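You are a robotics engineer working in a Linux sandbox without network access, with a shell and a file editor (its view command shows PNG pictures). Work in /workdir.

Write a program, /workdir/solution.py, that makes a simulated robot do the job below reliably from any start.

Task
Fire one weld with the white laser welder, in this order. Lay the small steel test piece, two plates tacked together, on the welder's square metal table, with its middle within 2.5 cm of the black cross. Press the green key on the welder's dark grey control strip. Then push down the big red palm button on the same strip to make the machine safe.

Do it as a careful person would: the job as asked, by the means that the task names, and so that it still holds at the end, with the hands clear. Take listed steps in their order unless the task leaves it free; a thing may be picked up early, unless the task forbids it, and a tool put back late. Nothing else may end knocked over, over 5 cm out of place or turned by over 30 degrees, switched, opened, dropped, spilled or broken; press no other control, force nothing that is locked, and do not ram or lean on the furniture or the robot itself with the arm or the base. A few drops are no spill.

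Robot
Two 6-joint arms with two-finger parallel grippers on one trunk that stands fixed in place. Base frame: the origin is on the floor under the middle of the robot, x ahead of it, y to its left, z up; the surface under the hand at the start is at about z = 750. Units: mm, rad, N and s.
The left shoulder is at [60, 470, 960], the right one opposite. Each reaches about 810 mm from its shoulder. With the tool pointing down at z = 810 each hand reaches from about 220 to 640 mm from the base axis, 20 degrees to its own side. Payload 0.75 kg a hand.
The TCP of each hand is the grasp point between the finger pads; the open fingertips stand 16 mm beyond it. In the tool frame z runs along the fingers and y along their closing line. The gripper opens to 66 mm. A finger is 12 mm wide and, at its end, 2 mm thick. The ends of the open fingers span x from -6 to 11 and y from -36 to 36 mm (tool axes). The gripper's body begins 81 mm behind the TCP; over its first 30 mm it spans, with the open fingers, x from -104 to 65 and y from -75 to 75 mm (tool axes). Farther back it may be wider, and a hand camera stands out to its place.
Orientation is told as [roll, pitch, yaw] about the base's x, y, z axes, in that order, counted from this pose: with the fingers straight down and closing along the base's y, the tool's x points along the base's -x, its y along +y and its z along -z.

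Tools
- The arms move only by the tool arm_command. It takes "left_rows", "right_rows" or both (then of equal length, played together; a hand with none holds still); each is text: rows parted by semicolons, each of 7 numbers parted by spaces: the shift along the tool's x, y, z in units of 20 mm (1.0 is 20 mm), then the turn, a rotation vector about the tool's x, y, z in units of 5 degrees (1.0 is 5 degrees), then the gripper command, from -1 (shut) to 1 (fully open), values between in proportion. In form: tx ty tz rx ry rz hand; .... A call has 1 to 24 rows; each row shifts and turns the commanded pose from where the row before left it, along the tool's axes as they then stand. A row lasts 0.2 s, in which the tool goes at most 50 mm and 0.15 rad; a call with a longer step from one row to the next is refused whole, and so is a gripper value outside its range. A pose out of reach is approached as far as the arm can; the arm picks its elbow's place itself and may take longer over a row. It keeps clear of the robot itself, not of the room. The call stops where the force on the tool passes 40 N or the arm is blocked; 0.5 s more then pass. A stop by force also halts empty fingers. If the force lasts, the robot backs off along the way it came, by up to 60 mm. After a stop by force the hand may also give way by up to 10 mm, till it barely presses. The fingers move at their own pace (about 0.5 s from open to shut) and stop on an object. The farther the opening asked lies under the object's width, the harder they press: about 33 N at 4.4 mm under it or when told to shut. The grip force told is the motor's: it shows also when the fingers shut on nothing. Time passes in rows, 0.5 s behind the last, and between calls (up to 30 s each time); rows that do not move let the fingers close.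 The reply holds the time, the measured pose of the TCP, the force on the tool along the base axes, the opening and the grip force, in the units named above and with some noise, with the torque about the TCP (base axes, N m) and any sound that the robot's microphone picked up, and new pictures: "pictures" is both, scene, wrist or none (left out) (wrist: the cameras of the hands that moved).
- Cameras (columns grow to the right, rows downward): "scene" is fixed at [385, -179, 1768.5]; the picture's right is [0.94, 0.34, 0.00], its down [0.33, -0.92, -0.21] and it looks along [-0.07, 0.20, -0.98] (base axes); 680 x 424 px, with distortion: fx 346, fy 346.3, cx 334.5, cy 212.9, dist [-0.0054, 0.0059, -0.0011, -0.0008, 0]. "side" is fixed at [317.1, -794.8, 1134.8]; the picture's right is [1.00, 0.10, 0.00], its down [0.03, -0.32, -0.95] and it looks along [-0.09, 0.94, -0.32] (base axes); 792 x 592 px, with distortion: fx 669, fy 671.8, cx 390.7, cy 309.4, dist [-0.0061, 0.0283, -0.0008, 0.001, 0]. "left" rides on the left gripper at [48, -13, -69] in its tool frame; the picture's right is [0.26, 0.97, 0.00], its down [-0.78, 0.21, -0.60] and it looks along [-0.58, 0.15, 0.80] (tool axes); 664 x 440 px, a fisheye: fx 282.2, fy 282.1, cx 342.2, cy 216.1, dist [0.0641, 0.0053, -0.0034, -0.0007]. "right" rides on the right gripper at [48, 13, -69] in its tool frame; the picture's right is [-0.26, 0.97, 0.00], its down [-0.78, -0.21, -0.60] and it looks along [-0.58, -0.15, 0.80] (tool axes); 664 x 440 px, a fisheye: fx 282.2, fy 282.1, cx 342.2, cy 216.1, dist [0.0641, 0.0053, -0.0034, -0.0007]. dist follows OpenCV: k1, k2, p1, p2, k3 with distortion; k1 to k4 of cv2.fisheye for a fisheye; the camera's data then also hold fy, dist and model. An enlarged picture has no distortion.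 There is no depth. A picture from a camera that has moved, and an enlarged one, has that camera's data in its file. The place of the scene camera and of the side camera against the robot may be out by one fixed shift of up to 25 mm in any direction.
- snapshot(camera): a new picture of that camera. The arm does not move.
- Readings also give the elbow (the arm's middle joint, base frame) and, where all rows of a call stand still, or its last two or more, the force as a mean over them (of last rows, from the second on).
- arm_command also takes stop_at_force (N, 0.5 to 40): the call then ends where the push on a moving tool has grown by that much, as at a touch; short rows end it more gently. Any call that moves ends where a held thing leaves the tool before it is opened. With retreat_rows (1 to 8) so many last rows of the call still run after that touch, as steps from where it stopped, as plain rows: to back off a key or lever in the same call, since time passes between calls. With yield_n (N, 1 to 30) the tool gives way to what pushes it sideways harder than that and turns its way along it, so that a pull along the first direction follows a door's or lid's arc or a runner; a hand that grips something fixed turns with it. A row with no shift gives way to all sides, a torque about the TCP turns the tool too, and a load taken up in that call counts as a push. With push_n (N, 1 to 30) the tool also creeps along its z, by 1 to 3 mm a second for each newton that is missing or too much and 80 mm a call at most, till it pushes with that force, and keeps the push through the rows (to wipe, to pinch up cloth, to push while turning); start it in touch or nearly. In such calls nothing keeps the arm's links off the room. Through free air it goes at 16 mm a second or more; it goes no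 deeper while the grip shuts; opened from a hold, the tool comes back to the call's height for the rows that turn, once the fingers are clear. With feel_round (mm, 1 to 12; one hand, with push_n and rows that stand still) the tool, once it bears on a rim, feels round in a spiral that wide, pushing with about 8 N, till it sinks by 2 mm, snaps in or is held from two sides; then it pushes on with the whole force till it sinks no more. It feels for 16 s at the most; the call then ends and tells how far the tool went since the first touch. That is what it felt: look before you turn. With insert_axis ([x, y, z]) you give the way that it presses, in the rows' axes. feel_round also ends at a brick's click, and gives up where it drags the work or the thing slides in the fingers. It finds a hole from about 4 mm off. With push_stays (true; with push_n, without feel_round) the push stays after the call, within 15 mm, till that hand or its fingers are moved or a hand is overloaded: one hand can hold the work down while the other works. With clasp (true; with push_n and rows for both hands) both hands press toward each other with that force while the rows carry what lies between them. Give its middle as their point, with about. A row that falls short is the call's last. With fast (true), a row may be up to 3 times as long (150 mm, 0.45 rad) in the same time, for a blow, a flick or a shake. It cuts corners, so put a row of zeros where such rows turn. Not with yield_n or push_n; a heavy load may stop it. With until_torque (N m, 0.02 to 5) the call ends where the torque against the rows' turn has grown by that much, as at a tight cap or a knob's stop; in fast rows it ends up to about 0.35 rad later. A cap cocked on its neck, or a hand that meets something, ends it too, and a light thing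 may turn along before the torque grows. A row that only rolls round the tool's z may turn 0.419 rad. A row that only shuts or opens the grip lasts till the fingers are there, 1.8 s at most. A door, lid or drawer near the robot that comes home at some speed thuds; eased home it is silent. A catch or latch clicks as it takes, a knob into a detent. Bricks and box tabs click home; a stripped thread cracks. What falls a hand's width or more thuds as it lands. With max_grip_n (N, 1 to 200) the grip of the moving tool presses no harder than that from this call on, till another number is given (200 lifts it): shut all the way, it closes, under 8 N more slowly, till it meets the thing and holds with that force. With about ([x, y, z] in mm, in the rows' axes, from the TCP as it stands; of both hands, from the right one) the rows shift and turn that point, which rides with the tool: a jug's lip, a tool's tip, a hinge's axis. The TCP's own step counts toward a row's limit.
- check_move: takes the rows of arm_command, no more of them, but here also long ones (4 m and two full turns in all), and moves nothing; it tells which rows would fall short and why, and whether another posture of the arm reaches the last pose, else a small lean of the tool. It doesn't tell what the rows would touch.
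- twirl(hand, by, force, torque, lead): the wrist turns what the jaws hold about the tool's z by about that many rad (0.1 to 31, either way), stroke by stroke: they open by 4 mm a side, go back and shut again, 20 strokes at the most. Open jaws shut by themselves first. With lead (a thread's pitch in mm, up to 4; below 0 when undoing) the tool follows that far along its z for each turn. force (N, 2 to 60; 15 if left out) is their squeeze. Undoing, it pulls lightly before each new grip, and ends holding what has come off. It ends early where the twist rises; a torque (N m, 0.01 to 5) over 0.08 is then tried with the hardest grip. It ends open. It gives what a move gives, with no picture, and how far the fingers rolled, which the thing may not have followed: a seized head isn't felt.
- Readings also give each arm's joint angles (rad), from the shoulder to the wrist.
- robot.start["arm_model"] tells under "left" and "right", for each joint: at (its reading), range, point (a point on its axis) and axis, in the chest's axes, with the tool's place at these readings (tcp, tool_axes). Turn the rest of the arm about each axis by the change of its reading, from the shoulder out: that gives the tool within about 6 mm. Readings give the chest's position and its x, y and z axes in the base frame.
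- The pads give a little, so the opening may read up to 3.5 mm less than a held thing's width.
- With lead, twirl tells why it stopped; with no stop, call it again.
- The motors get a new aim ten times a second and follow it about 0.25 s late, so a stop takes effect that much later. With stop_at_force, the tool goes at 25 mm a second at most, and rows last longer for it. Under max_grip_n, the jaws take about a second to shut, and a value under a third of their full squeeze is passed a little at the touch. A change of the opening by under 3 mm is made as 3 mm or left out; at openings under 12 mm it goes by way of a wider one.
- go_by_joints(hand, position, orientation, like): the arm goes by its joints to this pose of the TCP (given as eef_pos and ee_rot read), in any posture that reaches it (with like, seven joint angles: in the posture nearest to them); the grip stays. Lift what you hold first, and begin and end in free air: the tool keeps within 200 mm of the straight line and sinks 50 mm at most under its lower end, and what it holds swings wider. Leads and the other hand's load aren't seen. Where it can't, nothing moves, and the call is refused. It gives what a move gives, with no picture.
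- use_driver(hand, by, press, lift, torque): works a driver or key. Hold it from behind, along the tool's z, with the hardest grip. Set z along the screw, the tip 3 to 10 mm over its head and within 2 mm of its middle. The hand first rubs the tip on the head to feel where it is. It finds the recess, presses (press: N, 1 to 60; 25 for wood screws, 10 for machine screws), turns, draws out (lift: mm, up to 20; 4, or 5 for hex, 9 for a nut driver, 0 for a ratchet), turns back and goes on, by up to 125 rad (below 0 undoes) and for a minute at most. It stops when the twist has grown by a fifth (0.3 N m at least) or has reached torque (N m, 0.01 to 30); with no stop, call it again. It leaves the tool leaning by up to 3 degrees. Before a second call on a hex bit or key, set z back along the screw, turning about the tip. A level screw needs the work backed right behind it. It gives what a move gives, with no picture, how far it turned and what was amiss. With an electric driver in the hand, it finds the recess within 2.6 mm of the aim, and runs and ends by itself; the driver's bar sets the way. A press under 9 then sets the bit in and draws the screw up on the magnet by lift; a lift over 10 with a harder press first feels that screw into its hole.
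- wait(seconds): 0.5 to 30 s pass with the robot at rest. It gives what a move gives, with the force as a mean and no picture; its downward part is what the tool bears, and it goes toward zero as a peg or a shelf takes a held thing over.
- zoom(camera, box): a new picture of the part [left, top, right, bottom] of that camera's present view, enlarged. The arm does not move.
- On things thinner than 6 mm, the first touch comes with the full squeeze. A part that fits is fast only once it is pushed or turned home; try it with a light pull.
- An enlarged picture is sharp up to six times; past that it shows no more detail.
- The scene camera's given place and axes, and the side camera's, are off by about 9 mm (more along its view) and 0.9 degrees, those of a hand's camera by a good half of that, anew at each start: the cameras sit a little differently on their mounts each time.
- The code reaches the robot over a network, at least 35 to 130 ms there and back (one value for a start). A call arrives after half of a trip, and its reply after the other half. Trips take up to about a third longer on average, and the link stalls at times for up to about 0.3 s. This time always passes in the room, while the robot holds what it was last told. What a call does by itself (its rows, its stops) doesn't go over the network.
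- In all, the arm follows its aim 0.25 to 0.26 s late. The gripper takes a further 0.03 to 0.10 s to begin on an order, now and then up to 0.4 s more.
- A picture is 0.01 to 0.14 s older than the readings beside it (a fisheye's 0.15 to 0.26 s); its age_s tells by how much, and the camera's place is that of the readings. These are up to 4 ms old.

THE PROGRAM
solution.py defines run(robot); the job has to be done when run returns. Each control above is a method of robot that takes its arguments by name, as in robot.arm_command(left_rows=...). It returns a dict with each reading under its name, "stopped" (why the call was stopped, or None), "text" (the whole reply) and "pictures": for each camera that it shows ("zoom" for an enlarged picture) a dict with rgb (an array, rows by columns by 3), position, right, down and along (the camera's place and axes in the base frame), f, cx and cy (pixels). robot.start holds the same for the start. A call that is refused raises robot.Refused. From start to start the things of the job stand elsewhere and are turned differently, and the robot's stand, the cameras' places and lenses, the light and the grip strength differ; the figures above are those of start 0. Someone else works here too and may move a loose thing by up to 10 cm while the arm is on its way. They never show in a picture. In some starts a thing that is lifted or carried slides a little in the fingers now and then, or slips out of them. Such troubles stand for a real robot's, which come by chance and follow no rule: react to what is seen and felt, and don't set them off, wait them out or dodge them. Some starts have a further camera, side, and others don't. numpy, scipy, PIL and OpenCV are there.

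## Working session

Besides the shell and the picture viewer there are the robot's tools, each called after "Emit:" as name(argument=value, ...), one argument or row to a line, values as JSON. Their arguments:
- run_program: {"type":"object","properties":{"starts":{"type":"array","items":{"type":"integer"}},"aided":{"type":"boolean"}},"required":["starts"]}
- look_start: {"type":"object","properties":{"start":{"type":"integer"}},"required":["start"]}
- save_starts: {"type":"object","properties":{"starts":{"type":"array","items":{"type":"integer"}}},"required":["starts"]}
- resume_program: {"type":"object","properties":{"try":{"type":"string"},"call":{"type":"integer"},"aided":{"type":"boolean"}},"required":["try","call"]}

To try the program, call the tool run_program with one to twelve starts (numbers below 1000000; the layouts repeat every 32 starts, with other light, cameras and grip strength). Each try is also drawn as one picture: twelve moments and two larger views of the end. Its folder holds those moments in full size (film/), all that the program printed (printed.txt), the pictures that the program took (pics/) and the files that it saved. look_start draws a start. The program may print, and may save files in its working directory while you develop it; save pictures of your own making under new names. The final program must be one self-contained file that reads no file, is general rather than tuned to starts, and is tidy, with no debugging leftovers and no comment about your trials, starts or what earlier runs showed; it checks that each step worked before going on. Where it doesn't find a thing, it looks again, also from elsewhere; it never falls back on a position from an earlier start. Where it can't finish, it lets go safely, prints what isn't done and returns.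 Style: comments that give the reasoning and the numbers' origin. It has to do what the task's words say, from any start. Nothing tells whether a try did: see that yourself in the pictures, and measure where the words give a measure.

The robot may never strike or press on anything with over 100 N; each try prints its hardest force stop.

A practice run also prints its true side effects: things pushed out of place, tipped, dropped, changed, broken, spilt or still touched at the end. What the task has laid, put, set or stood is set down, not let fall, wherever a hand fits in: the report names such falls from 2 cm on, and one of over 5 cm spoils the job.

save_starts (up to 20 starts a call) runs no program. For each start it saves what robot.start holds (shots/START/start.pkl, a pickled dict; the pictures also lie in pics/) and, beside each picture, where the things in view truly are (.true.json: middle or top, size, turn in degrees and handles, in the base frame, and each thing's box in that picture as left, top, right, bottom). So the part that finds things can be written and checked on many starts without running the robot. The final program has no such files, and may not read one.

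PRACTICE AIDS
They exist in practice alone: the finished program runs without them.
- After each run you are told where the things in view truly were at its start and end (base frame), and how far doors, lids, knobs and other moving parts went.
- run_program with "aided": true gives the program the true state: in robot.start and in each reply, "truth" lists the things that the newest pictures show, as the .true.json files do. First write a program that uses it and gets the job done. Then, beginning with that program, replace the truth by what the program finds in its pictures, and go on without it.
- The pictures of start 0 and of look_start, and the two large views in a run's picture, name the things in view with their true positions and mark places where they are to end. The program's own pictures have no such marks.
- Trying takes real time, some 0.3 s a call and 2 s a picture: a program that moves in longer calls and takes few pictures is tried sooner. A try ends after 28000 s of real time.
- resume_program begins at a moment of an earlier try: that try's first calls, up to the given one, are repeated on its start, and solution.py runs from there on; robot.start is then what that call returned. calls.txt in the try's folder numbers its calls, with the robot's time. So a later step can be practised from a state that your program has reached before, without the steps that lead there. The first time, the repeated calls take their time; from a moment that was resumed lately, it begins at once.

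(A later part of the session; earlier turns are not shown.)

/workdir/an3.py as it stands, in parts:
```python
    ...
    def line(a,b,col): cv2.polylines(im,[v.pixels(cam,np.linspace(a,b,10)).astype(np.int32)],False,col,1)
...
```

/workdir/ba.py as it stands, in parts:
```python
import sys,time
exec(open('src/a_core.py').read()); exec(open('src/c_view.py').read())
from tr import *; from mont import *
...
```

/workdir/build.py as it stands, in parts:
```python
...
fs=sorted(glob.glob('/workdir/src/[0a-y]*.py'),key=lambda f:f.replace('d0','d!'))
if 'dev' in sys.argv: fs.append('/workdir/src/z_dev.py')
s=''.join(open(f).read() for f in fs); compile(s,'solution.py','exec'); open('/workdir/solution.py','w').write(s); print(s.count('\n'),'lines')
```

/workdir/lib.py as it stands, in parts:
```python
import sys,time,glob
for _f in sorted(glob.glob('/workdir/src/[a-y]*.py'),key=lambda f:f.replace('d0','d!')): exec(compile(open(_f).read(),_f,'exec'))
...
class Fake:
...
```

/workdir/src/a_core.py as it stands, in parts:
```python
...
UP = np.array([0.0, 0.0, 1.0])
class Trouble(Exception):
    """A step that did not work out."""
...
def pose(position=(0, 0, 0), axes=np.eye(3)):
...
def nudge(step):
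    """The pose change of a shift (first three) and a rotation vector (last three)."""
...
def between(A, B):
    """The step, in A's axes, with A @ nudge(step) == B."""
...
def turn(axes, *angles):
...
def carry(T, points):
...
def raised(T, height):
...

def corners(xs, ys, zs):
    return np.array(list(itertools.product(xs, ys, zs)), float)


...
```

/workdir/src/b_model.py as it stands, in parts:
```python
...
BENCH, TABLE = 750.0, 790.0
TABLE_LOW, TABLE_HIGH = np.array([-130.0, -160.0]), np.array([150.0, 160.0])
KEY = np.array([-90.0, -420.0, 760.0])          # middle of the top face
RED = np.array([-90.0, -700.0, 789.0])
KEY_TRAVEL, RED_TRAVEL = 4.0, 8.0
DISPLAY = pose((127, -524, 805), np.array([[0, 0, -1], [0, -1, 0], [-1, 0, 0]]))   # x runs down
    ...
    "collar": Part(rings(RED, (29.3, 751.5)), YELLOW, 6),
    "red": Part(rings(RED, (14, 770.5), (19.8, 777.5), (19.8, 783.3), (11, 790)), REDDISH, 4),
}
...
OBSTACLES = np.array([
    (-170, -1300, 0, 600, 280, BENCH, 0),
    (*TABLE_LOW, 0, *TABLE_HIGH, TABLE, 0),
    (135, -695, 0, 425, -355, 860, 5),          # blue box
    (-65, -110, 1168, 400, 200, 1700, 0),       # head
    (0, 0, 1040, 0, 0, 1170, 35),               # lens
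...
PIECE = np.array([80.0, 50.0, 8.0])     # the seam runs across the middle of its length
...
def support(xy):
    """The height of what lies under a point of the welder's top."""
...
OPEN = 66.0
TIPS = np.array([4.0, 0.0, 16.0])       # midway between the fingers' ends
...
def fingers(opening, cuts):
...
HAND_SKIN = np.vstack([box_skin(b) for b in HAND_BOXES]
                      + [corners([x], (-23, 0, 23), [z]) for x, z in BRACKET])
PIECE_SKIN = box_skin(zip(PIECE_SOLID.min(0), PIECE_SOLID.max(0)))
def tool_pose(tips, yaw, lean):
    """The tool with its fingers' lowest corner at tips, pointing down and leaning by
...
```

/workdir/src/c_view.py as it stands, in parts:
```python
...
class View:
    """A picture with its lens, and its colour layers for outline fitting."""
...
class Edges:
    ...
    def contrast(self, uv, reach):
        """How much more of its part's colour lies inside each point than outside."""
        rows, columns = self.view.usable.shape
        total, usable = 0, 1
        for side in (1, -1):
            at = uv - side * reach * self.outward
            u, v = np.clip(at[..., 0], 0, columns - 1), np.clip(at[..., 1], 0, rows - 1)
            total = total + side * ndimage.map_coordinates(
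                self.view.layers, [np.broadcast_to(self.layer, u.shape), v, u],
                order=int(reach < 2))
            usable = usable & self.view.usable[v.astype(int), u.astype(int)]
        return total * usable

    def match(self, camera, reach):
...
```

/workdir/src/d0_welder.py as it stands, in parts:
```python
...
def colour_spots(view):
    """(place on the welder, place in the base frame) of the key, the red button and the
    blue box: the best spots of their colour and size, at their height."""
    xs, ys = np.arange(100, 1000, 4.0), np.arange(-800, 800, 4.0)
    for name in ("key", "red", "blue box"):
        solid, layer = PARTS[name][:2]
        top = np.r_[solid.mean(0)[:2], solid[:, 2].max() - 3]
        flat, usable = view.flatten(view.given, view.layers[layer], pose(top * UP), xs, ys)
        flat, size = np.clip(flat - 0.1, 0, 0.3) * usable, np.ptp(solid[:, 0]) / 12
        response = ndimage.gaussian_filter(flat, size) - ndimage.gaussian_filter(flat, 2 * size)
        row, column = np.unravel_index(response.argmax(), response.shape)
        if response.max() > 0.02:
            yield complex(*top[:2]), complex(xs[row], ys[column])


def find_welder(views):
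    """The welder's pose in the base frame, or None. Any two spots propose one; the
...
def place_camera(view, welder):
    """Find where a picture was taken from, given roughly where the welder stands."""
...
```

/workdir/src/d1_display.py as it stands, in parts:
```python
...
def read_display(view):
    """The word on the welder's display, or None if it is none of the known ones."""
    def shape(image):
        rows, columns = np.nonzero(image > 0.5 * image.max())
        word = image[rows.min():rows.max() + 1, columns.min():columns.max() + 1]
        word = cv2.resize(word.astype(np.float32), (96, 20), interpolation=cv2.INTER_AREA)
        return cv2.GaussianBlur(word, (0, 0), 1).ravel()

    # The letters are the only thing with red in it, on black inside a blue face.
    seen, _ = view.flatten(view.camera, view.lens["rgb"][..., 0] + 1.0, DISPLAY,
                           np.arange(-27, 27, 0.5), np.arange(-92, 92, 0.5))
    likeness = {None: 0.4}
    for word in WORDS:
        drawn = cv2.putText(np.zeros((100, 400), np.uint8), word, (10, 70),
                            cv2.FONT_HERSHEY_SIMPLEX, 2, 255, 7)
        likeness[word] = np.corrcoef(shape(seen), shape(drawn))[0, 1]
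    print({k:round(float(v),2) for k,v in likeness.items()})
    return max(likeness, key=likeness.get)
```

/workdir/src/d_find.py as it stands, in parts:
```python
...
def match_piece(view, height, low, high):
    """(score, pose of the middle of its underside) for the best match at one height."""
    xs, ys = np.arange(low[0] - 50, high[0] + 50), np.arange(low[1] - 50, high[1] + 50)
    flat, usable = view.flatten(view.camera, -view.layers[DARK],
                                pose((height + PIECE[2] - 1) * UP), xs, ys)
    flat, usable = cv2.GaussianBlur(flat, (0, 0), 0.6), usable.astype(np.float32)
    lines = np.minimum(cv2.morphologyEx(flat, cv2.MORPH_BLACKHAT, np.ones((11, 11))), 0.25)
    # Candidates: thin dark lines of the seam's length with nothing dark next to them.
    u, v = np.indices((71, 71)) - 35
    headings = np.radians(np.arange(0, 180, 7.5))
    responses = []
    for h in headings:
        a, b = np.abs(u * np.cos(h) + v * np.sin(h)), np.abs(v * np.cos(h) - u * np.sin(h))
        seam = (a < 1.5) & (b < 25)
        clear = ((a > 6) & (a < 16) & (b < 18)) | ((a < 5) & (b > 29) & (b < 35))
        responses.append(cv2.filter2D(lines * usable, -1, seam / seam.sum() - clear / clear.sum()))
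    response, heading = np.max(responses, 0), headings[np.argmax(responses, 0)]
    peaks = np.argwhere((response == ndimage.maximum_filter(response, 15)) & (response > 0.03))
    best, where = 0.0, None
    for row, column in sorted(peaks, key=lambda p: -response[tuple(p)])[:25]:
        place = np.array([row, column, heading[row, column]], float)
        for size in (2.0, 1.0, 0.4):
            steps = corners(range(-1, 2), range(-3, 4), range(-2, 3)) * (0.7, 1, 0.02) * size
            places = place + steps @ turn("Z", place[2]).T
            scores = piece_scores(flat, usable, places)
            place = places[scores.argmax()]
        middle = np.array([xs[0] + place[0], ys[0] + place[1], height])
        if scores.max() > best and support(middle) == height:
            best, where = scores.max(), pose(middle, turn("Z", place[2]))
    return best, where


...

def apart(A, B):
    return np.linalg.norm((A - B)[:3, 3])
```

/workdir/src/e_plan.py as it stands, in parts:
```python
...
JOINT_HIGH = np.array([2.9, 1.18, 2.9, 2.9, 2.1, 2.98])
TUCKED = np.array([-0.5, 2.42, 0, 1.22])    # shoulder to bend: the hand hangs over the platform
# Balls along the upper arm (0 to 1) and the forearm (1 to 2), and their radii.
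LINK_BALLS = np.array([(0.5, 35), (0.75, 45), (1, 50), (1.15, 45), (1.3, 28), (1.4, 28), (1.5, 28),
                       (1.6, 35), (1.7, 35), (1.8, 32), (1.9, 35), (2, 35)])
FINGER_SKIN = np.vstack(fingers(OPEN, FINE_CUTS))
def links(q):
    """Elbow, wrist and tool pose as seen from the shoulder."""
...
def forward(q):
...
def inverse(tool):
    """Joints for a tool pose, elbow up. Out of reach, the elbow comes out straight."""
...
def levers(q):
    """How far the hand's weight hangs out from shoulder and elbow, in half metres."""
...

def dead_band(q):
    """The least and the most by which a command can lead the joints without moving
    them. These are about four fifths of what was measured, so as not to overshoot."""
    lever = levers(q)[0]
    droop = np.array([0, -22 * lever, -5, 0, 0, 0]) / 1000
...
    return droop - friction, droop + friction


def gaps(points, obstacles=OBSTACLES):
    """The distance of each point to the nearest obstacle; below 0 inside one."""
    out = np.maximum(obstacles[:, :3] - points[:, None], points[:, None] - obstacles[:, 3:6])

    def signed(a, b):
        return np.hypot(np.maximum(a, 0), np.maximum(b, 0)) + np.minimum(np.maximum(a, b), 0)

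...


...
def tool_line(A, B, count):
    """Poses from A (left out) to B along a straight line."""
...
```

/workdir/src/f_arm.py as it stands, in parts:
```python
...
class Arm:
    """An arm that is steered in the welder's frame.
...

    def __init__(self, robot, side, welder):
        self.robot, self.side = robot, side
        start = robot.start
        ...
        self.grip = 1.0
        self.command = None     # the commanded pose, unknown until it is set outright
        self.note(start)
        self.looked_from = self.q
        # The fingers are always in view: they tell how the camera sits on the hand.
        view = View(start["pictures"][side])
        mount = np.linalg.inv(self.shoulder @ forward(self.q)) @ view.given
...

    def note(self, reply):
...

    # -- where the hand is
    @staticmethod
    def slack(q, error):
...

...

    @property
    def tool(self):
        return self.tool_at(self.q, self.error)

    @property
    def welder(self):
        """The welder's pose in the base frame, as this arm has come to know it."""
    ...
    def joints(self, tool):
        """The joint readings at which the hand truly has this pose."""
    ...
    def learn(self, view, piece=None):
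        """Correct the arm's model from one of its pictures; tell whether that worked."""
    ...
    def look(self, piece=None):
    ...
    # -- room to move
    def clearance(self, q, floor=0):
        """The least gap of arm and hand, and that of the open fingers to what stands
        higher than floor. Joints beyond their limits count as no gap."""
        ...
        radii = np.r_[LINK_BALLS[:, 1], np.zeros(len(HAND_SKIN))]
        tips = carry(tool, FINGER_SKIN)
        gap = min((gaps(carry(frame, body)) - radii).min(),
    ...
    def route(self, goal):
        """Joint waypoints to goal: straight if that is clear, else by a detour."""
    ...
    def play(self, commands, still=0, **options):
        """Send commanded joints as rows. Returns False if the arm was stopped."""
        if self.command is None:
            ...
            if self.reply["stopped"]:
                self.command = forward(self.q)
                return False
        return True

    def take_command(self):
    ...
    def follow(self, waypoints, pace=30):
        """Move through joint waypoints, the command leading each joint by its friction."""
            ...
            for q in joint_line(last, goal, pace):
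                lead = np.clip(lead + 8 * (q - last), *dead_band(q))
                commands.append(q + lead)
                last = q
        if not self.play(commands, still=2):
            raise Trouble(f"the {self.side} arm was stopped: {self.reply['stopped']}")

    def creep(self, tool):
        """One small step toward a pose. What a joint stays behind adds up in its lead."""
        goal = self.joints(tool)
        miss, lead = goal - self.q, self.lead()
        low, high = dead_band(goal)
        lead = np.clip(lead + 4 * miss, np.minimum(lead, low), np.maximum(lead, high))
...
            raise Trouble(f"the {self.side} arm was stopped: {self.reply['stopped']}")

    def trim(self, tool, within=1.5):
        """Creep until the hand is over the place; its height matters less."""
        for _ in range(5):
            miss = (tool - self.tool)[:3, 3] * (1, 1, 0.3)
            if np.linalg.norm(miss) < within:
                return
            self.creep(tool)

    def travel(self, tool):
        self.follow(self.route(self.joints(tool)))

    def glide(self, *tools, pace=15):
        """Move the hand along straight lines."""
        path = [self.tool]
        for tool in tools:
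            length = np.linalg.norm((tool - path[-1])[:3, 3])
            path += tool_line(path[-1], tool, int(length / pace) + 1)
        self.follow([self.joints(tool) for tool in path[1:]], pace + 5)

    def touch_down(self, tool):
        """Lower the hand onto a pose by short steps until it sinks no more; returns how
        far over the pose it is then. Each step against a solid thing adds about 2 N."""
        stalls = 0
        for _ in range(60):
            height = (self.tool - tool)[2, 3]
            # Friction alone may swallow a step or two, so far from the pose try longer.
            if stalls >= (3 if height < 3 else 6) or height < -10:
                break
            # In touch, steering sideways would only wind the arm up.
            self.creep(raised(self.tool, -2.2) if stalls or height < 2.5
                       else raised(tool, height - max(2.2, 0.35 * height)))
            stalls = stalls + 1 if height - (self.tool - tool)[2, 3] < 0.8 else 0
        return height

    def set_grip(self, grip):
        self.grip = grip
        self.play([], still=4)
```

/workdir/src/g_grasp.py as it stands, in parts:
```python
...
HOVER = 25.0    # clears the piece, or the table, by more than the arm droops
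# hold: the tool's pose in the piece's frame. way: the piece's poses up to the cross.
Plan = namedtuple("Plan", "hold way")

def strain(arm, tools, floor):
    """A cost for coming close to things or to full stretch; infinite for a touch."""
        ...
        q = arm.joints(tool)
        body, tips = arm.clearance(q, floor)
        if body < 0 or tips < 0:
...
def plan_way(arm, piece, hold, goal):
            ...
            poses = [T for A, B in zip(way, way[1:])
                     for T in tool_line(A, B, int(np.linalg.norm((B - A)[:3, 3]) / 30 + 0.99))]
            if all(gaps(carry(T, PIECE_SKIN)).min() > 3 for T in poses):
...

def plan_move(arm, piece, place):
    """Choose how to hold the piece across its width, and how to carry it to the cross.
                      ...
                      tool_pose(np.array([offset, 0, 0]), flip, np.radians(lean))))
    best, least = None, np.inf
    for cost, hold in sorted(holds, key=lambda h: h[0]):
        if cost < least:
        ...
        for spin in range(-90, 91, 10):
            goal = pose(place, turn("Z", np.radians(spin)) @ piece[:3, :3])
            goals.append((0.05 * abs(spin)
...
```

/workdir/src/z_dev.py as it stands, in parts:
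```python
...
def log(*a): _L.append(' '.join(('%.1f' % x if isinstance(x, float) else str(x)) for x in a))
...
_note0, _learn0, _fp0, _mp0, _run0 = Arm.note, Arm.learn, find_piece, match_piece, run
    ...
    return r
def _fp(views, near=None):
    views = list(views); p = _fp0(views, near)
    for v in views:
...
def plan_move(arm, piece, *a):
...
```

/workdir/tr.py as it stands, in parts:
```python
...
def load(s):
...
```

View /workdir/v/m.png

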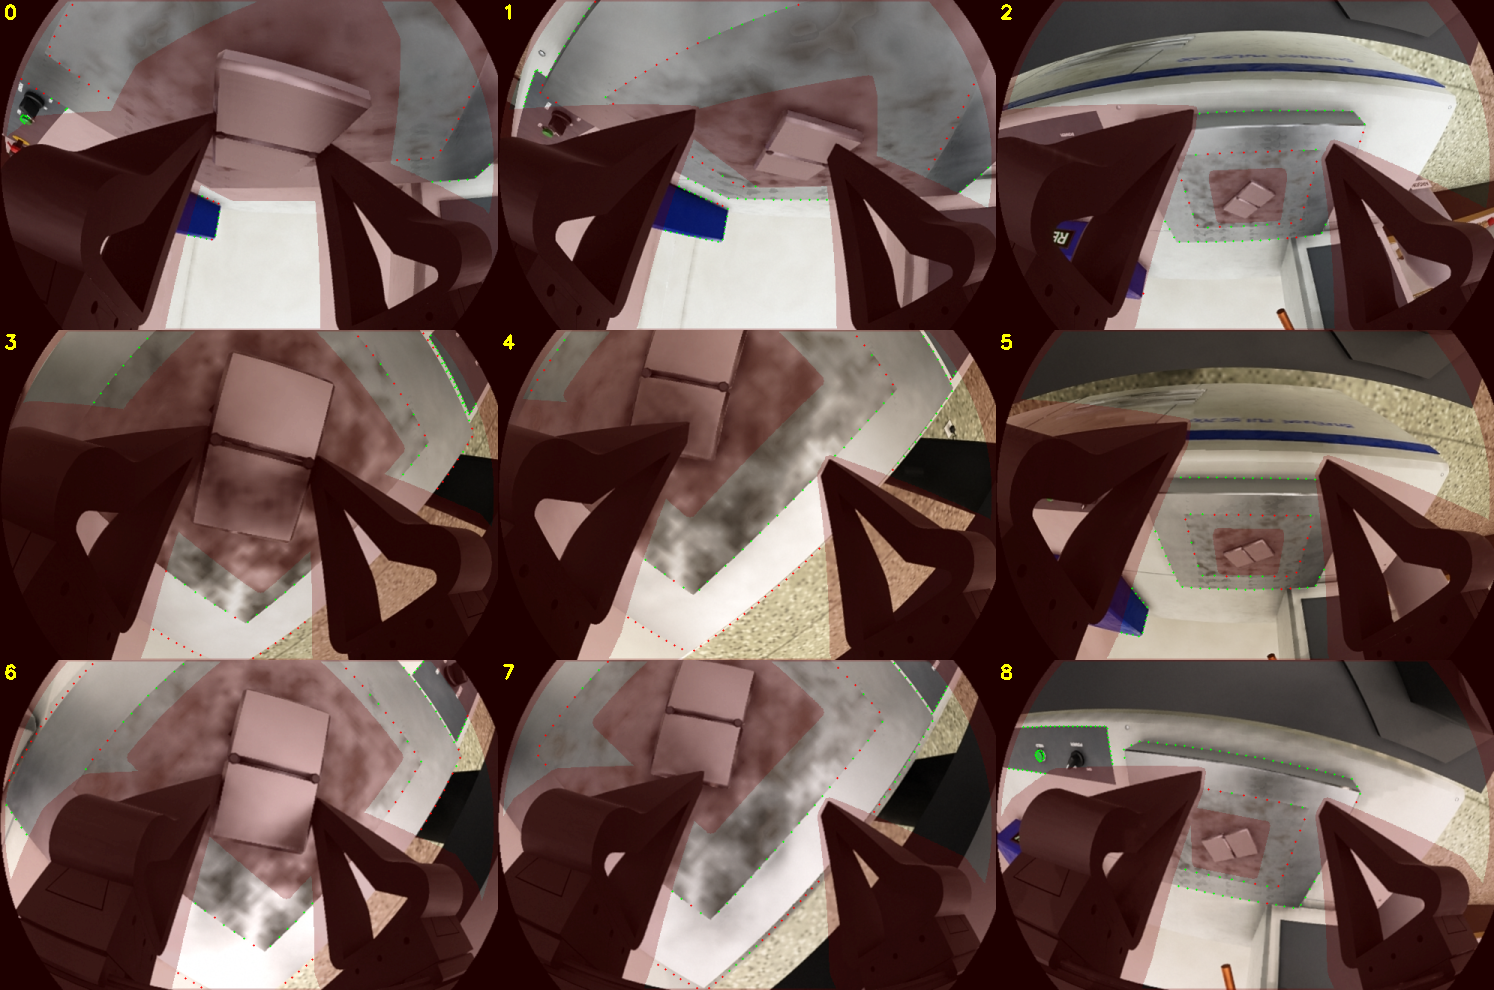

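```bash
cd /workdir && export OMP_NUM_THREADS=1; python3 - <<'E'
import re
def sub(f,a,b,new):
    s=open(f).read(); i=s.index(a); j=s.index(b,i) if b else len(s); open(f,'w').write(s[:i]+new+s[j:])
def rep(f,a,b):
    s=open(f).read(); assert a in s,(f,a); open(f,'w').write(s.replace(a,b))
rep('src/c_view.py',"        return total * usable\n","""        # The steel table may show lighter or darker than what lies behind it.
        return np.where(self.part == "table", np.abs(total), total) * usable
""")
rep('src/d1_display.py',"""        drawn = cv2.putText(np.zeros((100, 400), np.uint8), word, (10, 70),
""","""        # This font's hyphen is far wider than the display's; its full stop fits.
        drawn = cv2.putText(np.zeros((100, 400), np.uint8), word.replace("-", "."), (10, 70),
""")
# faster candidate search
sub('src/d_find.py',"    # Candidates:","    best, where = 0.0",'''    # Candidates, at half size: thin dark lines of the seam's length, clear all round.
    lines = cv2.pyrDown(lines * usable)
    u, v = 2 * np.indices((37, 37)) - 36
    headings = np.radians(np.arange(0, 180, 7.5))
    responses = []
    for h in headings:
        a, b = np.abs(u * np.cos(h) + v * np.sin(h)), np.abs(v * np.cos(h) - u * np.sin(h))
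        seam = (a < 1.5) & (b < 25)
        clear = ((a > 7) & (a < 17) & (b < 19)) | ((a < 5) & (b > 29) & (b < 35))
        responses.append(cv2.filter2D(lines, -1, seam / seam.sum() - clear / clear.sum()))
    response, heading = np.max(responses, 0), headings[np.argmax(responses, 0)]
    peaks = np.argwhere((response == ndimage.maximum_filter(response, 7)) & (response > 0.03))
''')
rep('src/d_find.py',"np.array([row, column, heading[row, column]], float)","np.array([2 * row, 2 * column, heading[row, column]])")
sub('src/d_find.py',"        if scores.max() > best and",None,'''        lying = height not in (BENCH, TABLE) or support(middle) == height
        if scores.max() > best and lying and np.all((low < middle[:2]) & (middle[:2] < high)):
            best, where = scores.max(), pose(middle, turn("Z", place[2]))
    return best, where


def find_piece(views):
    """The piece's pose on the bench or the table, or None. In full view it scores 0.5
    to 0.85, other things less."""
    areas = (BENCH, (-170, -640), (330, 240)), (TABLE, TABLE_LOW, TABLE_HIGH)
    found = [match_piece(view, *area) for view in views for area in areas]
    return max([(0.5, None)] + found, key=lambda f: f[0])[1]


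def confirm_piece(view, piece, within=10):
    """The piece's pose if it is about where it is thought to be, else None. A lower
    score will do here, for the fingers or the picture's border may cut it."""
    score, seen = match_piece(view, piece[2, 3], piece[:2, 3] - within, piece[:2, 3] + within)
    if score < 0.36 or abs(seen[:3, 0] @ piece[:3, 0]) < np.cos(0.02 * within):
        return None
    return seen if seen[:3, 0] @ piece[:3, 0] > 0 else seen @ pose(axes=turn("Z", np.pi))


''')
rep('src/a_core.py',"def corners(",'''def apart(A, B):
    return np.linalg.norm((A - B)[:3, 3])


def corners(''')
sub('src/e_plan.py',"def dead_band","def gaps",'''def dead_band(q, loaded):
    """The least and the most by which a command can lead the joints without moving
    them. The friction is four fifths of what was measured, so as not to overshoot."""
    lever = levers(q)[0]
    droop = -np.array([0, (23 + 9 * loaded) * lever, 5 + 4 * loaded, 0, 0, 0]) / 1000
    friction = np.array([2, 17 * lever, 7, 1, 1, 1]) / 1000
    return droop - friction, droop + friction


''')
rep('src/e_plan.py',"TUCKED =","STIFFNESS = np.array([45, 265, 230, 35, 70, 35])    # N m per rad, roughly\nTUCKED =")
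f='src/f_arm.py'
rep(f,"*dead_band(q))","*dead_band(q, self.holding))")
rep(f,"dead_band(goal)","dead_band(goal, self.holding)")
rep(f,"    # -- where the hand is\n",'''    @property
    def holding(self):
        return self.grip < 0 and abs(self.opening - PIECE[1]) < 4

    # -- where the hand is
''')
sub(f,"    def trim(",None,'''    def trim(self, tool, within=1.5):
        """Creep until the hand is over the place; its height matters less."""
        for _ in range(6):
            if np.linalg.norm((tool - self.tool)[:3, 3] * (1, 1, 0.4)) < within:
                return
            self.creep(tool)

    def travel(self, tool):
        self.follow(self.route(self.joints(tool)))

    def glide(self, *tools):
        """Move the hand along straight lines, at about 75 mm a second."""
        path = [self.tool]
        for tool in tools:
            path += tool_line(path[-1], tool, int(apart(tool, path[-1]) / 15) + 1)
        self.follow([self.joints(tool) for tool in path[1:]], 20)

    def bear(self, force):
        """Add to the fingers' downward push, and nothing sideways, where they would skid."""
        slope = np.array([carry(forward(self.q + 1e-4 * e) - forward(self.q), TIPS)[2]
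                          for e in np.eye(6)]) / 1e-4
        self.play([inverse(self.command) - force * slope / 1000 / STIFFNESS], still=1)

    def sink(self, tool, depth):
        """Lower the hand by short steps onto a pose, and at most depth past it. After
        each, yields its height over the pose and about how hard it bears on something."""
        height, borne = (self.tool - tool)[2, 3], 0
        for _ in range(60):
            if borne:
                self.bear(3)
            else:
                self.creep(raised(tool, height - max(2.5, 0.35 * height)))
            last, height = height, (self.tool - tool)[2, 3]
            borne = borne + 3 if last - height < 0.7 else 0
            yield height, borne
            if height < -depth:
                return

    def touch_down(self, tool):
        """Lower the hand until it rests on something; returns its height over the pose."""
        for height, borne in self.sink(tool, 10):
            # Friction alone can swallow the first newtons, so high up ask for more.
            if borne >= (6 if height < 2.5 else 12):
                break
        return height

    def set_grip(self, opening):
        if self.grip != 2 * opening / OPEN - 1:
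            self.grip = 2 * opening / OPEN - 1
            self.play([], still=5)


''')
rep(f,'''                self.command = forward(self.q)
                return False
        return True
''','''                self.command = forward(self.q)
                raise Trouble(self.reply["stopped"])
''')
rep(f,'"""Send commanded joints as rows. Returns False if the arm was stopped."""','"""Send commanded joints as rows, and some still rows for the arm to settle."""')
rep(f,'''        if not self.play(commands, still=2):
            raise Trouble(f"the {self.side} arm was stopped: {self.reply['stopped']}")
''','''        self.play(commands, still=2)
        # The joints are too soft for the robot to notice every snag by force.
        if apart(forward(self.q), forward(last)) > 30:
            self.command, self.q_stuck = None, None
            raise Trouble(f"the {self.side} arm is held up")
'''.replace("self.command, self.q_stuck = None, None","self.play([self.q])"))
rep(f,'''        if not self.play([goal + lead], still=1):
            raise Trouble(f"the {self.side} arm was stopped: {self.reply['stopped']}")
''','''        self.play([goal + lead], still=1)
''')
f='src/g_grasp.py'
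rep(f,"def plan_move(arm, piece, place):","def plan_move(arm, piece, limit):")
rep(f,"pose(place, turn(","pose(TABLE * UP, turn(")
rep(f,"best, least = None, np.inf\n    for cost, hold","best, least = None, limit\n    for cost, hold")
rep(f,"np.linalg.norm((B - A)[:3, 3])","apart(A, B)")
open(f,'a').write('''def plan_rake(arm, piece):
    """Choose how to draw the piece toward open bench, with both fingertips behind one
    of its edges. Leaning along the pull, the hand reaches farther than in a grip."""
    best, least = None, np.inf
    standing = OBSTACLES[OBSTACLES[:, 5] > piece[2, 3]]
    for side in range(4):
        outward = turn("Z", side * np.pi / 2)[:, 0]
        wanted = min((piece[:3, 3] - OPEN_BENCH) @ piece[:3, :3] @ outward, 130)
        ends = list(itertools.takewhile(
            lambda end: gaps(carry(end, PIECE_SKIN), standing).min() > -4,
            (piece @ pose(-length * outward) for length in np.arange(10, wanted, 10))))
        if len(ends) < 2 or piece[2, 3] != BENCH:
            continue
        for lean in np.radians(range(-40, 57, 8)):
            hold = tool_pose(outward * (PIECE[side % 2] / 2 + 13 + 9 * np.tan(abs(lean) + 0.25)),
                             side * np.pi / 2 + np.pi * (lean < 0), lean)
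            poses = [raised(piece, HOVER), piece, *ends[2::3], raised(ends[-1], HOVER)]
            cost = (strain(arm, [T @ hold for T in poses], BENCH, RAKE_OPENING)
                    + 12 * abs(lean) - 5 * len(ends))
            if cost < least:
                best, least = Plan(hold, ends), cost
    return best


''')
rep(f,"# hold: the tool","OPEN_BENCH = np.array([10.0, -290.0, BENCH])    # between strip, table and blue box\nRAKE_OPENING = 40.0\n# hold: the tool")
rep(f,"def strain(arm, tools, floor):","def strain(arm, tools, floor, opening=OPEN):")
rep(f,"arm.clearance(q, floor)","arm.clearance(q, floor, opening)")
rep('src/f_arm.py',"def clearance(self, q, floor=0):","def clearance(self, q, floor=0, opening=OPEN):")
rep('src/f_arm.py',"carry(tool, FINGER_SKIN)","carry(tool, FINGER_SKIN - np.sign(FINGER_SKIN) * (0, (OPEN - opening) / 2, 0))")
rep('src/f_arm.py',"that of the open fingers","that of the fingers")
E
cat > src/h_job.py <<'E'
# ------------------------------------------------------------------ the job
STANDBY = tool_pose(RED + (-20, 30, 130), 0, 0)     # right hand, out of the left arm's way
WATCH = [tool_pose(np.array(tips), yaw, 0)          # right hand, the display beside its fingers
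         for *tips, yaw in ((-30, -470, 940, 1.3), (-60, -450, 960, 1.5))]
SURVEY = [tool_pose(np.array(tips), yaw, lean)      # left hand, overlooking bench and table
          for *tips, yaw, lean in ((-50, -290, 950, 0, 0.3), (-110, -150, 920, 0.3, 0.4),
                                   (-110, -330, 900, -0.6, 0.1), (0, -270, 900, 0, 0.5))]
PARKED = np.r_[-0.7, TUCKED, -0.4]                  # left arm, off the machine, facing the table
ON_CROSS = 13.0     # of the 25 mm allowed; the rest is for the error of measuring
EASY = 55.0         # a plan that costs more leaves under a centimetre somewhere


class Job:
    def __init__(self, robot):
        self.robot = robot
        self.left = self.right = self.scene = None
        self.piece = None       # its pose as last seen

    def get_bearings(self):
        reply = self.robot.start
        for _ in range(4):
            views = {name: View(reply["pictures"][name]) for name in ("scene", "right", "left")}
            welder = find_welder(list(views.values()))
            if welder is not None:
                break
            # The hands may hide it: draw them back, tip their cameras ahead, look again.
            rows = ";".join(["1 0 -0.3 0 -0.8 0 1"] * 2 + ["0 0 0 0 0 0 1"] * 2)
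            reply = self.robot.arm_command(left_rows=rows, right_rows=rows, pictures="both")
        else:
            raise Trouble("the welder is not to be seen")
        self.right = Arm(self.robot, "right", welder, reply)
        self.right.learn(views["right"])
        self.right.travel(STANDBY)
        self.right.look()
        # By now the right arm knows the welder's place better than the scene camera.
        self.left = Arm(self.robot, "left", self.right.welder, reply)
        self.left.learn(views["left"])
        place_camera(views["scene"], welder)
        self.scene = views["scene"].camera
        self.piece = find_piece([view for view in views.values() if view.shown])
        if not views["left"].shown:
            self.left.travel(SURVEY[0])
            self.left.look()

    # -- the test piece
    def overhead(self):
        """A new view from the scene camera, as a list: empty if its place is unknown."""
        if self.scene is None:
            return []
        view = View(self.robot.snapshot(camera="scene")["pictures"]["scene"])
        view.camera = self.scene
        return [view]

    def search(self):
        for tool in [None] + SURVEY:
            if tool is not None:
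                if not np.isfinite(strain(self.left, [tool], 0)):
                    continue
                self.left.travel(tool)
            self.piece = find_piece([self.left.look()] + self.overhead())
            if self.piece is not None:
                return
        raise Trouble("the piece is not to be seen")

    def come_down(self, hold):
        """Bring the fingertips down beside the piece, checking on the way that it is
        still there. Returns how far over their planned height they touch."""
        arm, piece = self.left, self.piece
        roomy = strain(arm, [raised(piece, 60) @ hold], piece[2, 3]) < 15
        for height in (60 if roomy else HOVER + 5, HOVER):
            arm.travel(raised(piece, height) @ hold)
            piece = confirm_piece(arm.look(piece), piece)
            if piece is None:
                raise Trouble("the piece is not where it was")
        self.piece = piece
        arm.trim(raised(piece, 18) @ hold)
        height = arm.touch_down(piece @ hold)
        if abs(height) > PIECE[2] - 2:
            raise Trouble("the fingers did not come down beside the piece")
        return height

    def rake(self, plan):
        arm, planned = self.left, self.piece
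        arm.set_grip(RAKE_OPENING)
        floor = self.come_down(plan.hold)
        # Just off the bench, whose friction would bend the soft arm out of line.
        way = [raised(self.piece @ np.linalg.inv(planned) @ T, floor + 1) @ plan.hold
               for T in plan.way]
        for tool in way:
            arm.creep(tool)
        arm.glide(raised(way[-2], HOVER + 10))
        arm.set_grip(OPEN)
        self.piece = None

    def pick_and_place(self, plan):
        arm, hold = self.left, plan.hold
        lifted, *way, goal = plan.way
        self.come_down(hold)
        arm.set_grip(0)
        if not arm.holding:
            raise Trouble("the fingers did not close on the piece")
        arm.glide(lifted @ hold)
        arm.trim(lifted @ hold, 3)
        arm.glide(*[T @ hold for T in way])
        # The piece may have slid in the fingers: see where it is now.
        carried = arm.tool @ np.linalg.inv(hold)
        seen = confirm_piece(arm.look(carried), carried, 20)
        if seen is not None:
            goal = pose((carried - seen)[:3, 3]) @ goal
        if not arm.holding:
            raise Trouble("the piece has left the fingers")
        arm.touch_down(goal @ hold)
        arm.set_grip(OPEN)
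        arm.glide(raised(arm.tool, HOVER + 5))
        arm.glide(raised(way[-2], 5) @ hold)
        self.piece = plan.way[-1]

    def park_and_check(self):
        """Take the left hand off the machine, and measure where the piece has ended."""
        self.left.follow(self.left.route(PARKED))
        views = [self.left.look(self.piece)] + self.overhead()
        seen = [T for T in (confirm_piece(v, self.piece, 20) for v in views) if T is not None]
        self.piece = seen[0] if seen else find_piece(views)
        return self.on_cross()

    def on_cross(self):
        return self.piece is not None and apart(self.piece, pose(TABLE * UP)) < ON_CROSS

    def lay_piece(self):
        for _ in range(10):
            try:
                if self.piece is None:
                    self.search()
                if not self.on_cross():
                    self.move_piece()
                if self.on_cross() and self.park_and_check():
                    return
            except Trouble as trouble:
                print(f"Trying again: {trouble}")
                self.piece = None
                self.let_go()
        raise Trouble("the piece does not get onto the cross")

    def move_piece(self):
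        if plan := plan_move(self.left, self.piece, EASY):
            self.pick_and_place(plan)
        elif plan := plan_rake(self.left, self.piece):
            self.rake(plan)
        elif plan := plan_move(self.left, self.piece, np.inf):
            self.pick_and_place(plan)
        else:
            raise Trouble("the hand cannot get at the piece")

    def let_go(self):
        """Set down what the left hand holds, where it is, and lift the open fingers."""
        arm = self.left
        tips = carry(arm.tool, TIPS)
        height = tips[2] - support(tips)
        if arm.grip < 0 and arm.opening > PIECE[1] - 10 and height > 10:
            arm.touch_down(raised(arm.tool, 3 - height))
            height = 0
        arm.set_grip(OPEN)
        if height < HOVER:
            arm.glide(raised(arm.tool, HOVER + 5 - height))

    # -- the controls
    def display(self):
        for tool in WATCH:
            if apart(self.right.tool, tool) > 15:
                self.right.travel(tool)
            if word := read_display(self.right.look()):
                return word
        return None

    def press(self, name, top, travel):
        """Push a button home with the shut fingertips. Tells whether it clicked."""
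        arm, tool = self.right, tool_pose(top, 0.5, 0)
        found = False
        for offset in ((0, 0, 60), (30, 0, 90), (0, 30, 120)):
            arm.travel(pose(offset) @ tool)
            points, share = arm.look().shown.get(name, (0, 0))
            if found := points > 10 and share > 0.5:
                break
        if not found:
            raise Trouble(f"the {name} is not to be seen")
        arm.glide(raised(tool, 20))
        arm.look()
        arm.trim(raised(tool, 12))
        clicked = False
        try:
            for _, borne in arm.sink(tool, travel + 4):
                clicked |= "click" in str(arm.reply.get("heard"))
                # A stiff button takes 25 N, and friction adds some 7 N to the reading.
                if (clicked and borne) or arm.push > 34:
                    break
        except Trouble as trouble:
            clicked |= "click" in str(arm.reply.get("heard"))
            print(f"The push on the {name} ended early: {trouble}")
        arm.glide(raised(tool, 60))
        return clicked

    def fire_weld(self):
        self.right.set_grip(0)
        if self.display() == "NO WORK":
            self.piece = None
            self.right.travel(STANDBY)
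            self.lay_piece()
        for _ in range(3):
            clicked = self.press("key", KEY, KEY_TRAVEL)
            # The red button would cut the weld short: wait until it is through.
            for _ in range(8):
                word = self.display()
                if word in ("DONE", "READY"):
                    break
                self.robot.wait(seconds=2)
            if word == "DONE" or (clicked and word is None):
                return
            if word != "READY":     # only then is it certain that no weld has been fired
                break
        raise Trouble("the welder did not report a weld")

    def make_safe(self):
        self.right.set_grip(0)
        for _ in range(3):
            clicked = self.press("red button", RED, RED_TRAVEL)
            word = self.display()
            if word == "E-STOP" or (clicked and word is None):
                return
        raise Trouble("the red button did not latch")

    def clear_hands(self):
        if self.right:
            self.right.travel(STANDBY)
        if self.left:
            self.let_go()
            self.left.follow(self.left.route(PARKED))


def run(robot):
    job = Job(robot)
    steps = [("find the welder", job.get_bearings),
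             ("lay the piece on the cross", job.lay_piece),
             ("fire the weld", job.fire_weld),
             ("push the red button", job.make_safe)]
    try:
        while steps:
            steps[0][1]()
            del steps[0]
        print("Done: the piece lies on the cross, one weld is fired, the machine is stopped.")
    except (Trouble, robot.Refused) as trouble:
        print(f"Not done: {', '.join(name for name, _ in steps)} ({trouble}).")
    try:
        job.clear_hands()
    except (Trouble, robot.Refused) as trouble:
        print(f"The hands are not parked ({trouble}).")
E
sed -i 's/"red": Part/"red button": Part/' src/b_model.py; sed -i 's/("key", "red", "blue box")/("key", "red button", "blue box")/' src/d0_welder.py
python3 - <<'E'
def rep(f,a,b):
    s=open(f).read(); assert a in s,(f,a); open(f,'w').write(s.replace(a,b))
f='/workdir/src/f_arm.py'
rep(f,"def __init__(self, robot, side, welder):","def __init__(self, robot, side, welder, reply):")
rep(f,"self.note(start)","self.note(reply)"); rep(f,'View(start["pictures"][side])','View(reply["pictures"][side])')
f='/workdir/src/z_dev.py'
rep(f,"""def _fp(views, near=None):
    views = list(views); p = _fp0(views, near)""","""_cp0, _rd0, _pr0, _td0 = confirm_piece, read_display, plan_rake, Arm.touch_down
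def confirm_piece(v, *a):
    p = v.piece = _cp0(v, *a)
    if not hasattr(v, 'k'): v.k = len(_V); v.state = None; _V.append(v)
    if p is None: log('   UNCONFIRMED', v.k)
    return p
def read_display(v):
    w = _rd0(v); log('   DISPLAY', v.k, w); return w
def plan_rake(arm, piece):
    p = _pr0(arm, piece)
    log('   RAKE', p and ((piece @ p.hold)[:3, 2], (piece @ p.hold)[2, 0].round(2), len(p.way))); return p
def _td(s, tool):
    h = _td0(s, tool); log('   TOUCH', h, 'miss', (s.tool - tool)[:2, 3], np.degrees(between(tool, s.tool)[3:])); return h
Arm.touch_down = _td
_print = print
def print(*a): log('SAY', *a); _print(str(a[0])[:70])
def _fp(views):
    views = list(views); p = _fp0(views)""")
E
sed -i 's/^import sys,time,glob/import sys,time,glob\ndef rep(f,a,b):\n    s=open(f).read(); assert a in s,(f,a); open(f,"w").write(s.replace(a,b))/' lib.py
cat > ed.py <<'E'
def sub(f,a,b,new):
    s=open(f).read(); i=s.index(a); j=s.index(b,i) if b else len(s); open(f,'w').write(s[:i]+new+s[j:])
def rep(f,a,b):
    s=open(f).read(); assert a in s,(f,a); open(f,'w').write(s.replace(a,b))
E
head -5 t5.py > t6.py; python3 t6.py; sed -i '/print({k:round/d' src/d1_display.py
cat > t4.py <<'E'
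from lib import *
for s in range(int(sys.argv[1]),32,2):
    d,T=load(s); o=np.array(T['laser welder table']['top'])*[1,1,0]; c=np.array(T['tacked steel coupon']['centre'])-o
    a=Arm(Fake(d),'left',pose(o),d); v=View(d['pictures']['left']); a.learn(v); sc=View(d['pictures']['scene']); place_camera(sc,pose(o))
    t=time.time(); F=find_piece([x for x in (v,sc) if x.shown]); t0=time.time()-t
    P=pose((c[0],c[1],750),turn('Z',np.pi/2))
    t=time.time(); p=plan_move(a,P,EASY); k='grip'
    if p is None: p=plan_rake(a,P); k='RAKE'
    G=P@p.hold
    print(s,None if F is None else round(apart(F,P),1),k,G[:3,2],'lean %.0f off %.0f'%(np.degrees(np.arcsin(-G[2,0])),carry(p.hold,TIPS)[0]),len(p.way),np.round(a.clearance(a.joints(G),750,66 if k=='grip' else 40)),'el %.2f t %.1f %.1f'%(a.joints(G)[2],t0,time.time()-t))
E
python3 t4.py 0 > o0.txt 2>&1 & python3 t4.py 1 > o1.txt 2>&1; wait; cat o0.txt o1.txt | sort -n -s; python3 build.py dev
```

```text
4.12.0
{None: 0.4, 'NO WORK': 0.1, 'READY': 0.82, 'WELDING': 0.04, 'DONE': -0.02, 'E-STOP': 0.26}
READY
{None: 0.4, 'NO WORK': -0.04, 'READY': -0.01, 'WELDING': -0.04, 'DONE': 0.9, 'E-STOP': 0.14}
DONE
{None: 0.4, 'NO WORK': -0.21, 'READY': 0.14, 'WELDING': -0.11, 'DONE': 0.14, 'E-STOP': 0.85}
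E-STOP
0 2.2 grip [-0.  -0.4 -0.9] lean -24 off -10 7 [40.  5.] el 1.22 t 1.6 3.1
Traceback (most recent call last):
  File "/workdir/t4.py", line 9, in <module>
    G=P@p.hold
        ^^^^^^
AttributeError: 'NoneType' object has no attribute 'hold'
1 2.2 RAKE [ 0.6 -0.  -0.8] lean 40 off -0 12 [15. 46.] el 0.84 t 2.2 0.6
2 0.5 grip [-0.  -0.4 -0.9] lean -24 off 0 7 [22. 29.] el 1.53 t 2.4 4.6
3 0.7 grip [-0.  -0.4 -0.9] lean -24 off 0 7 [23. 41.] el 1.24 t 1.7 4.0
4 1.2 grip [-0.  -0.4 -0.9] lean -24 off 0 7 [22.  8.] el 1.55 t 1.2 1.8
5 2.6 RAKE [ 0.5 -0.  -0.8] lean -32 off -0 11 [ 5. 36.] el 0.87 t 1.4 0.6
6 2.0 grip [-0.  -0.4 -0.9] lean -24 off 0 7 [24. 54.] el 1.30 t 1.2 2.2
7 0.7 grip [-0.  -0.4 -0.9] lean -24 off 0 7 [22.  9.] el 1.58 t 1.3 1.3
8 1.8 grip [-0.  -0.4 -0.9] lean -24 off 0 7 [22. 57.] el 1.24 t 1.4 3.0
9 0.5 grip [-0.  -0.4 -0.9] lean -24 off 0 7 [17. 19.] el 0.83 t 1.2 4.5
10 1.8 grip [-0.  -0.4 -0.9] lean -24 off 0 7 [35. 38.] el 1.51 t 1.2 2.2
11 1.0 grip [-0.  -0.5 -0.9] lean 28 off 18 7 [22.  7.] el 0.77 t 0.6 1.3
13 1.1 grip [-0.  -0.4 -0.9] lean -24 off 0 7 [22. 57.] el 1.06 t 1.2 3.3
15 1.7 RAKE [ 0.3 -0.  -1. ] lean -16 off -0 7 [37.  6.] el 0.89 t 1.2 1.4
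17 1.0 grip [ 0.   0.4 -0.9] lean -24 off 0 7 [48. 45.] el 0.98 t 1.2 0.5
19 2.5 grip [-0.  -0.4 -0.9] lean -24 off 0 7 [22. 65.] el 1.10 t 1.1 2.6
21 2.2 grip [-0.  -0.5 -0.9] lean -28 off -18 7 [ 9. 48.] el 0.88 t 1.2 4.3
23 2.1 grip [ 0.   0.4 -0.9] lean -24 off 0 7 [48. 34.] el 0.89 t 1.3 0.6
25 1.7 grip [-0.  -0.4 -0.9] lean -24 off 0 7 [22. 19.] el 1.57 t 1.2 0.9
27 0.8 grip [ 0.   0.5 -0.9] lean -28 off 0 7 [41. 32.] el 1.29 t 1.2 0.5
29 0.8 grip [-0.  -0.4 -0.9] lean -24 off 0 7 [22.  8.] el 1.73 t 1.2 1.0
31 2.5 grip [-0.  -0.6 -0.8] lean -36 off 10 7 [20.  8.] el 1.31 t 1.2 2.3
1274 lines
```

```bash
cd /workdir && export OMP_NUM_THREADS=1; wc -l src/*; cat > t7.py <<'E'
from lib import *
def why(a,q):
    elbow, wrist, tool = links(q + a.slack(q, a.error)); frame = nudge(a.error[:6]) @ a.anchor; t = LINK_BALLS[:, :1]
    body = carry(frame,np.vstack([np.where(t < 1, t * elbow, elbow + (t - 1) * (wrist - elbow)), carry(tool, HAND_SKIN)])); radii = np.r_[LINK_BALLS[:, 1], np.zeros(len(HAND_SKIN))]
    M=np.array([gaps(body,OBSTACLES[k:k+1])-radii for k in range(len(OBSTACLES))]); k,i=np.unravel_index(M.argmin(),M.shape)
    return 'obs %d %s %.0f'%(k,LINK_BALLS[i,0] if i<12 else HAND_SKIN[i-12],M.min())
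if __name__=='__main__':
  for s in (12,5,28):
    d,T=load(s); o=np.array(T['laser welder table']['top'])*[1,1,0]; c=np.array(T['tacked steel coupon']['centre'])-o
    a=Arm(Fake(d),'left',pose(o),d); v=View(d['pictures']['left']); a.learn(v); print(s,a.error[:3],a.error[6:14]*1000)
    P=pose((c[0],c[1],750),turn('Z',np.pi/2)); side=3; outward = turn("Z", side * np.pi / 2)[:, 0]
    for lean in np.radians((-40,-32,24,32,40,48,56)):
        hold = tool_pose(outward * (25 + 13 + 9 * np.tan(abs(lean) + 0.25)), side * np.pi / 2 + np.pi * (lean < 0), lean)
        q=a.joints(P@hold); print(round(np.degrees(lean)),np.round(q,2).tolist(),np.round(a.clearance(q,750,40)),why(a,q))
E
python3 t7.py
```

```text
   59 src/a_core.py
   95 src/b_model.py
  180 src/c_view.py
   47 src/d0_welder.py
   21 src/d1_display.py
   87 src/d_find.py
   80 src/e_plan.py
  263 src/f_arm.py
  102 src/g_grasp.py
  255 src/h_job.py
   85 src/z_dev.py
 1274 total
12 [4.2 4.4 0.1] [  1.9  -1.3   0.4 -27.5  16.6   2.5  -0.2   0.4]
-40 [-0.82, 1.29, 0.52, 0.66, 0.9, 2.04] [-11.  47.] obs 2 [  8.  75. -75.] 16
-32 [-0.79, 1.41, 0.21, 0.45, 1.13, 2.25] [-41.  51.] obs 2 [  8.  75. -75.] 20
24 [-0.76, 1.39, 0.21, 0.33, 1.23, -0.81] [-41.  37.] obs 2 [ -8.  -75.  -88.5] 34
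32 [-0.78, 1.41, 0.21, 0.45, 1.13, -0.89] [-41.  48.] obs 2 [ -8.  -75.  -88.5] 23
40 [-0.81, 1.32, 0.44, 0.64, 0.93, -1.06] [-18.  47.] obs 2 [ -8.  -75.  -88.5] 16
48 [-0.83, 1.26, 0.64, 0.89, 0.79, -1.31] [-8. 47.] obs 0 [ 65. -24. -68.] 14
56 [-0.85, 1.27, 0.7, 1.15, 0.74, -1.54] [-9. 47.] obs 0 [ 65. -24. -68.] 0
5 [1.2 4.1 0.2] [  7.   -3.5   0.4 -35.8  31.9 -40.1  -0.6   0.4]
-40 [-0.93, 1.07, 0.98, 0.83, 0.76, 1.79] [ 6. 36.] obs 2 [ 24.  75. -75.] 6
-32 [-0.9, 1.09, 0.87, 0.59, 0.85, 2.01] [ 5. 36.] obs 2 [ 24.  75. -75.] 5
24 [-0.86, 1.18, 0.64, 0.39, 1.03, -0.93] [ 5. 36.] obs 2 [-24.  -75.  -88.5] 5
32 [-0.89, 1.1, 0.83, 0.58, 0.87, -1.11] [ 5. 36.] obs 2 [-24.  -75.  -88.5] 5
40 [-0.92, 1.07, 0.96, 0.82, 0.77, -1.33] [ 5. 36.] obs 2 [-24. -75. -75.] 5
48 [-0.95, 1.07, 1.03, 1.08, 0.73, -1.57] [ 7. 36.] obs 2 [-24. -75. -75.] 6
56 [-0.96, 1.1, 1.06, 1.33, 0.74, -1.8] [ 1. 36.] obs 0 [ 65. -24. -68.] 0
28 [-1.1  6.4  0.2] [  2.5  -2.3   0.1 -30.4  21.2 -12.7  -0.3   0.1]
-40 [-0.68, 1.0, 1.12, 0.83, 0.58, 1.9] [15.  9.] obs 1 [-24.  -53.6 -75. ] 15
-32 [-0.66, 1.03, 1.0, 0.54, 0.7, 2.18] [25.  9.] obs 1 [-24.  -53.6 -75. ] 25
24 [-0.63, 1.11, 0.76, 0.33, 0.92, -0.75] [32. 11.] obs 1 [ 65.  24. -68.] 32
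32 [-0.65, 1.04, 0.96, 0.52, 0.72, -0.93] [29.  9.] obs 1 [ 24.   53.6 -75. ] 29
40 [-0.68, 1.01, 1.09, 0.8, 0.59, -1.21] [20.  9.] obs 1 [ 24.   53.6 -75. ] 20
48 [-0.7, 1.0, 1.17, 1.16, 0.53, -1.56] [10.  9.] obs 1 [ 24.   53.6 -75. ] 10
56 [-0.71, 1.03, 1.21, 1.52, 0.55, -1.9] [-2.  9.] obs 1 [ 24.  75. -75.] -2
```

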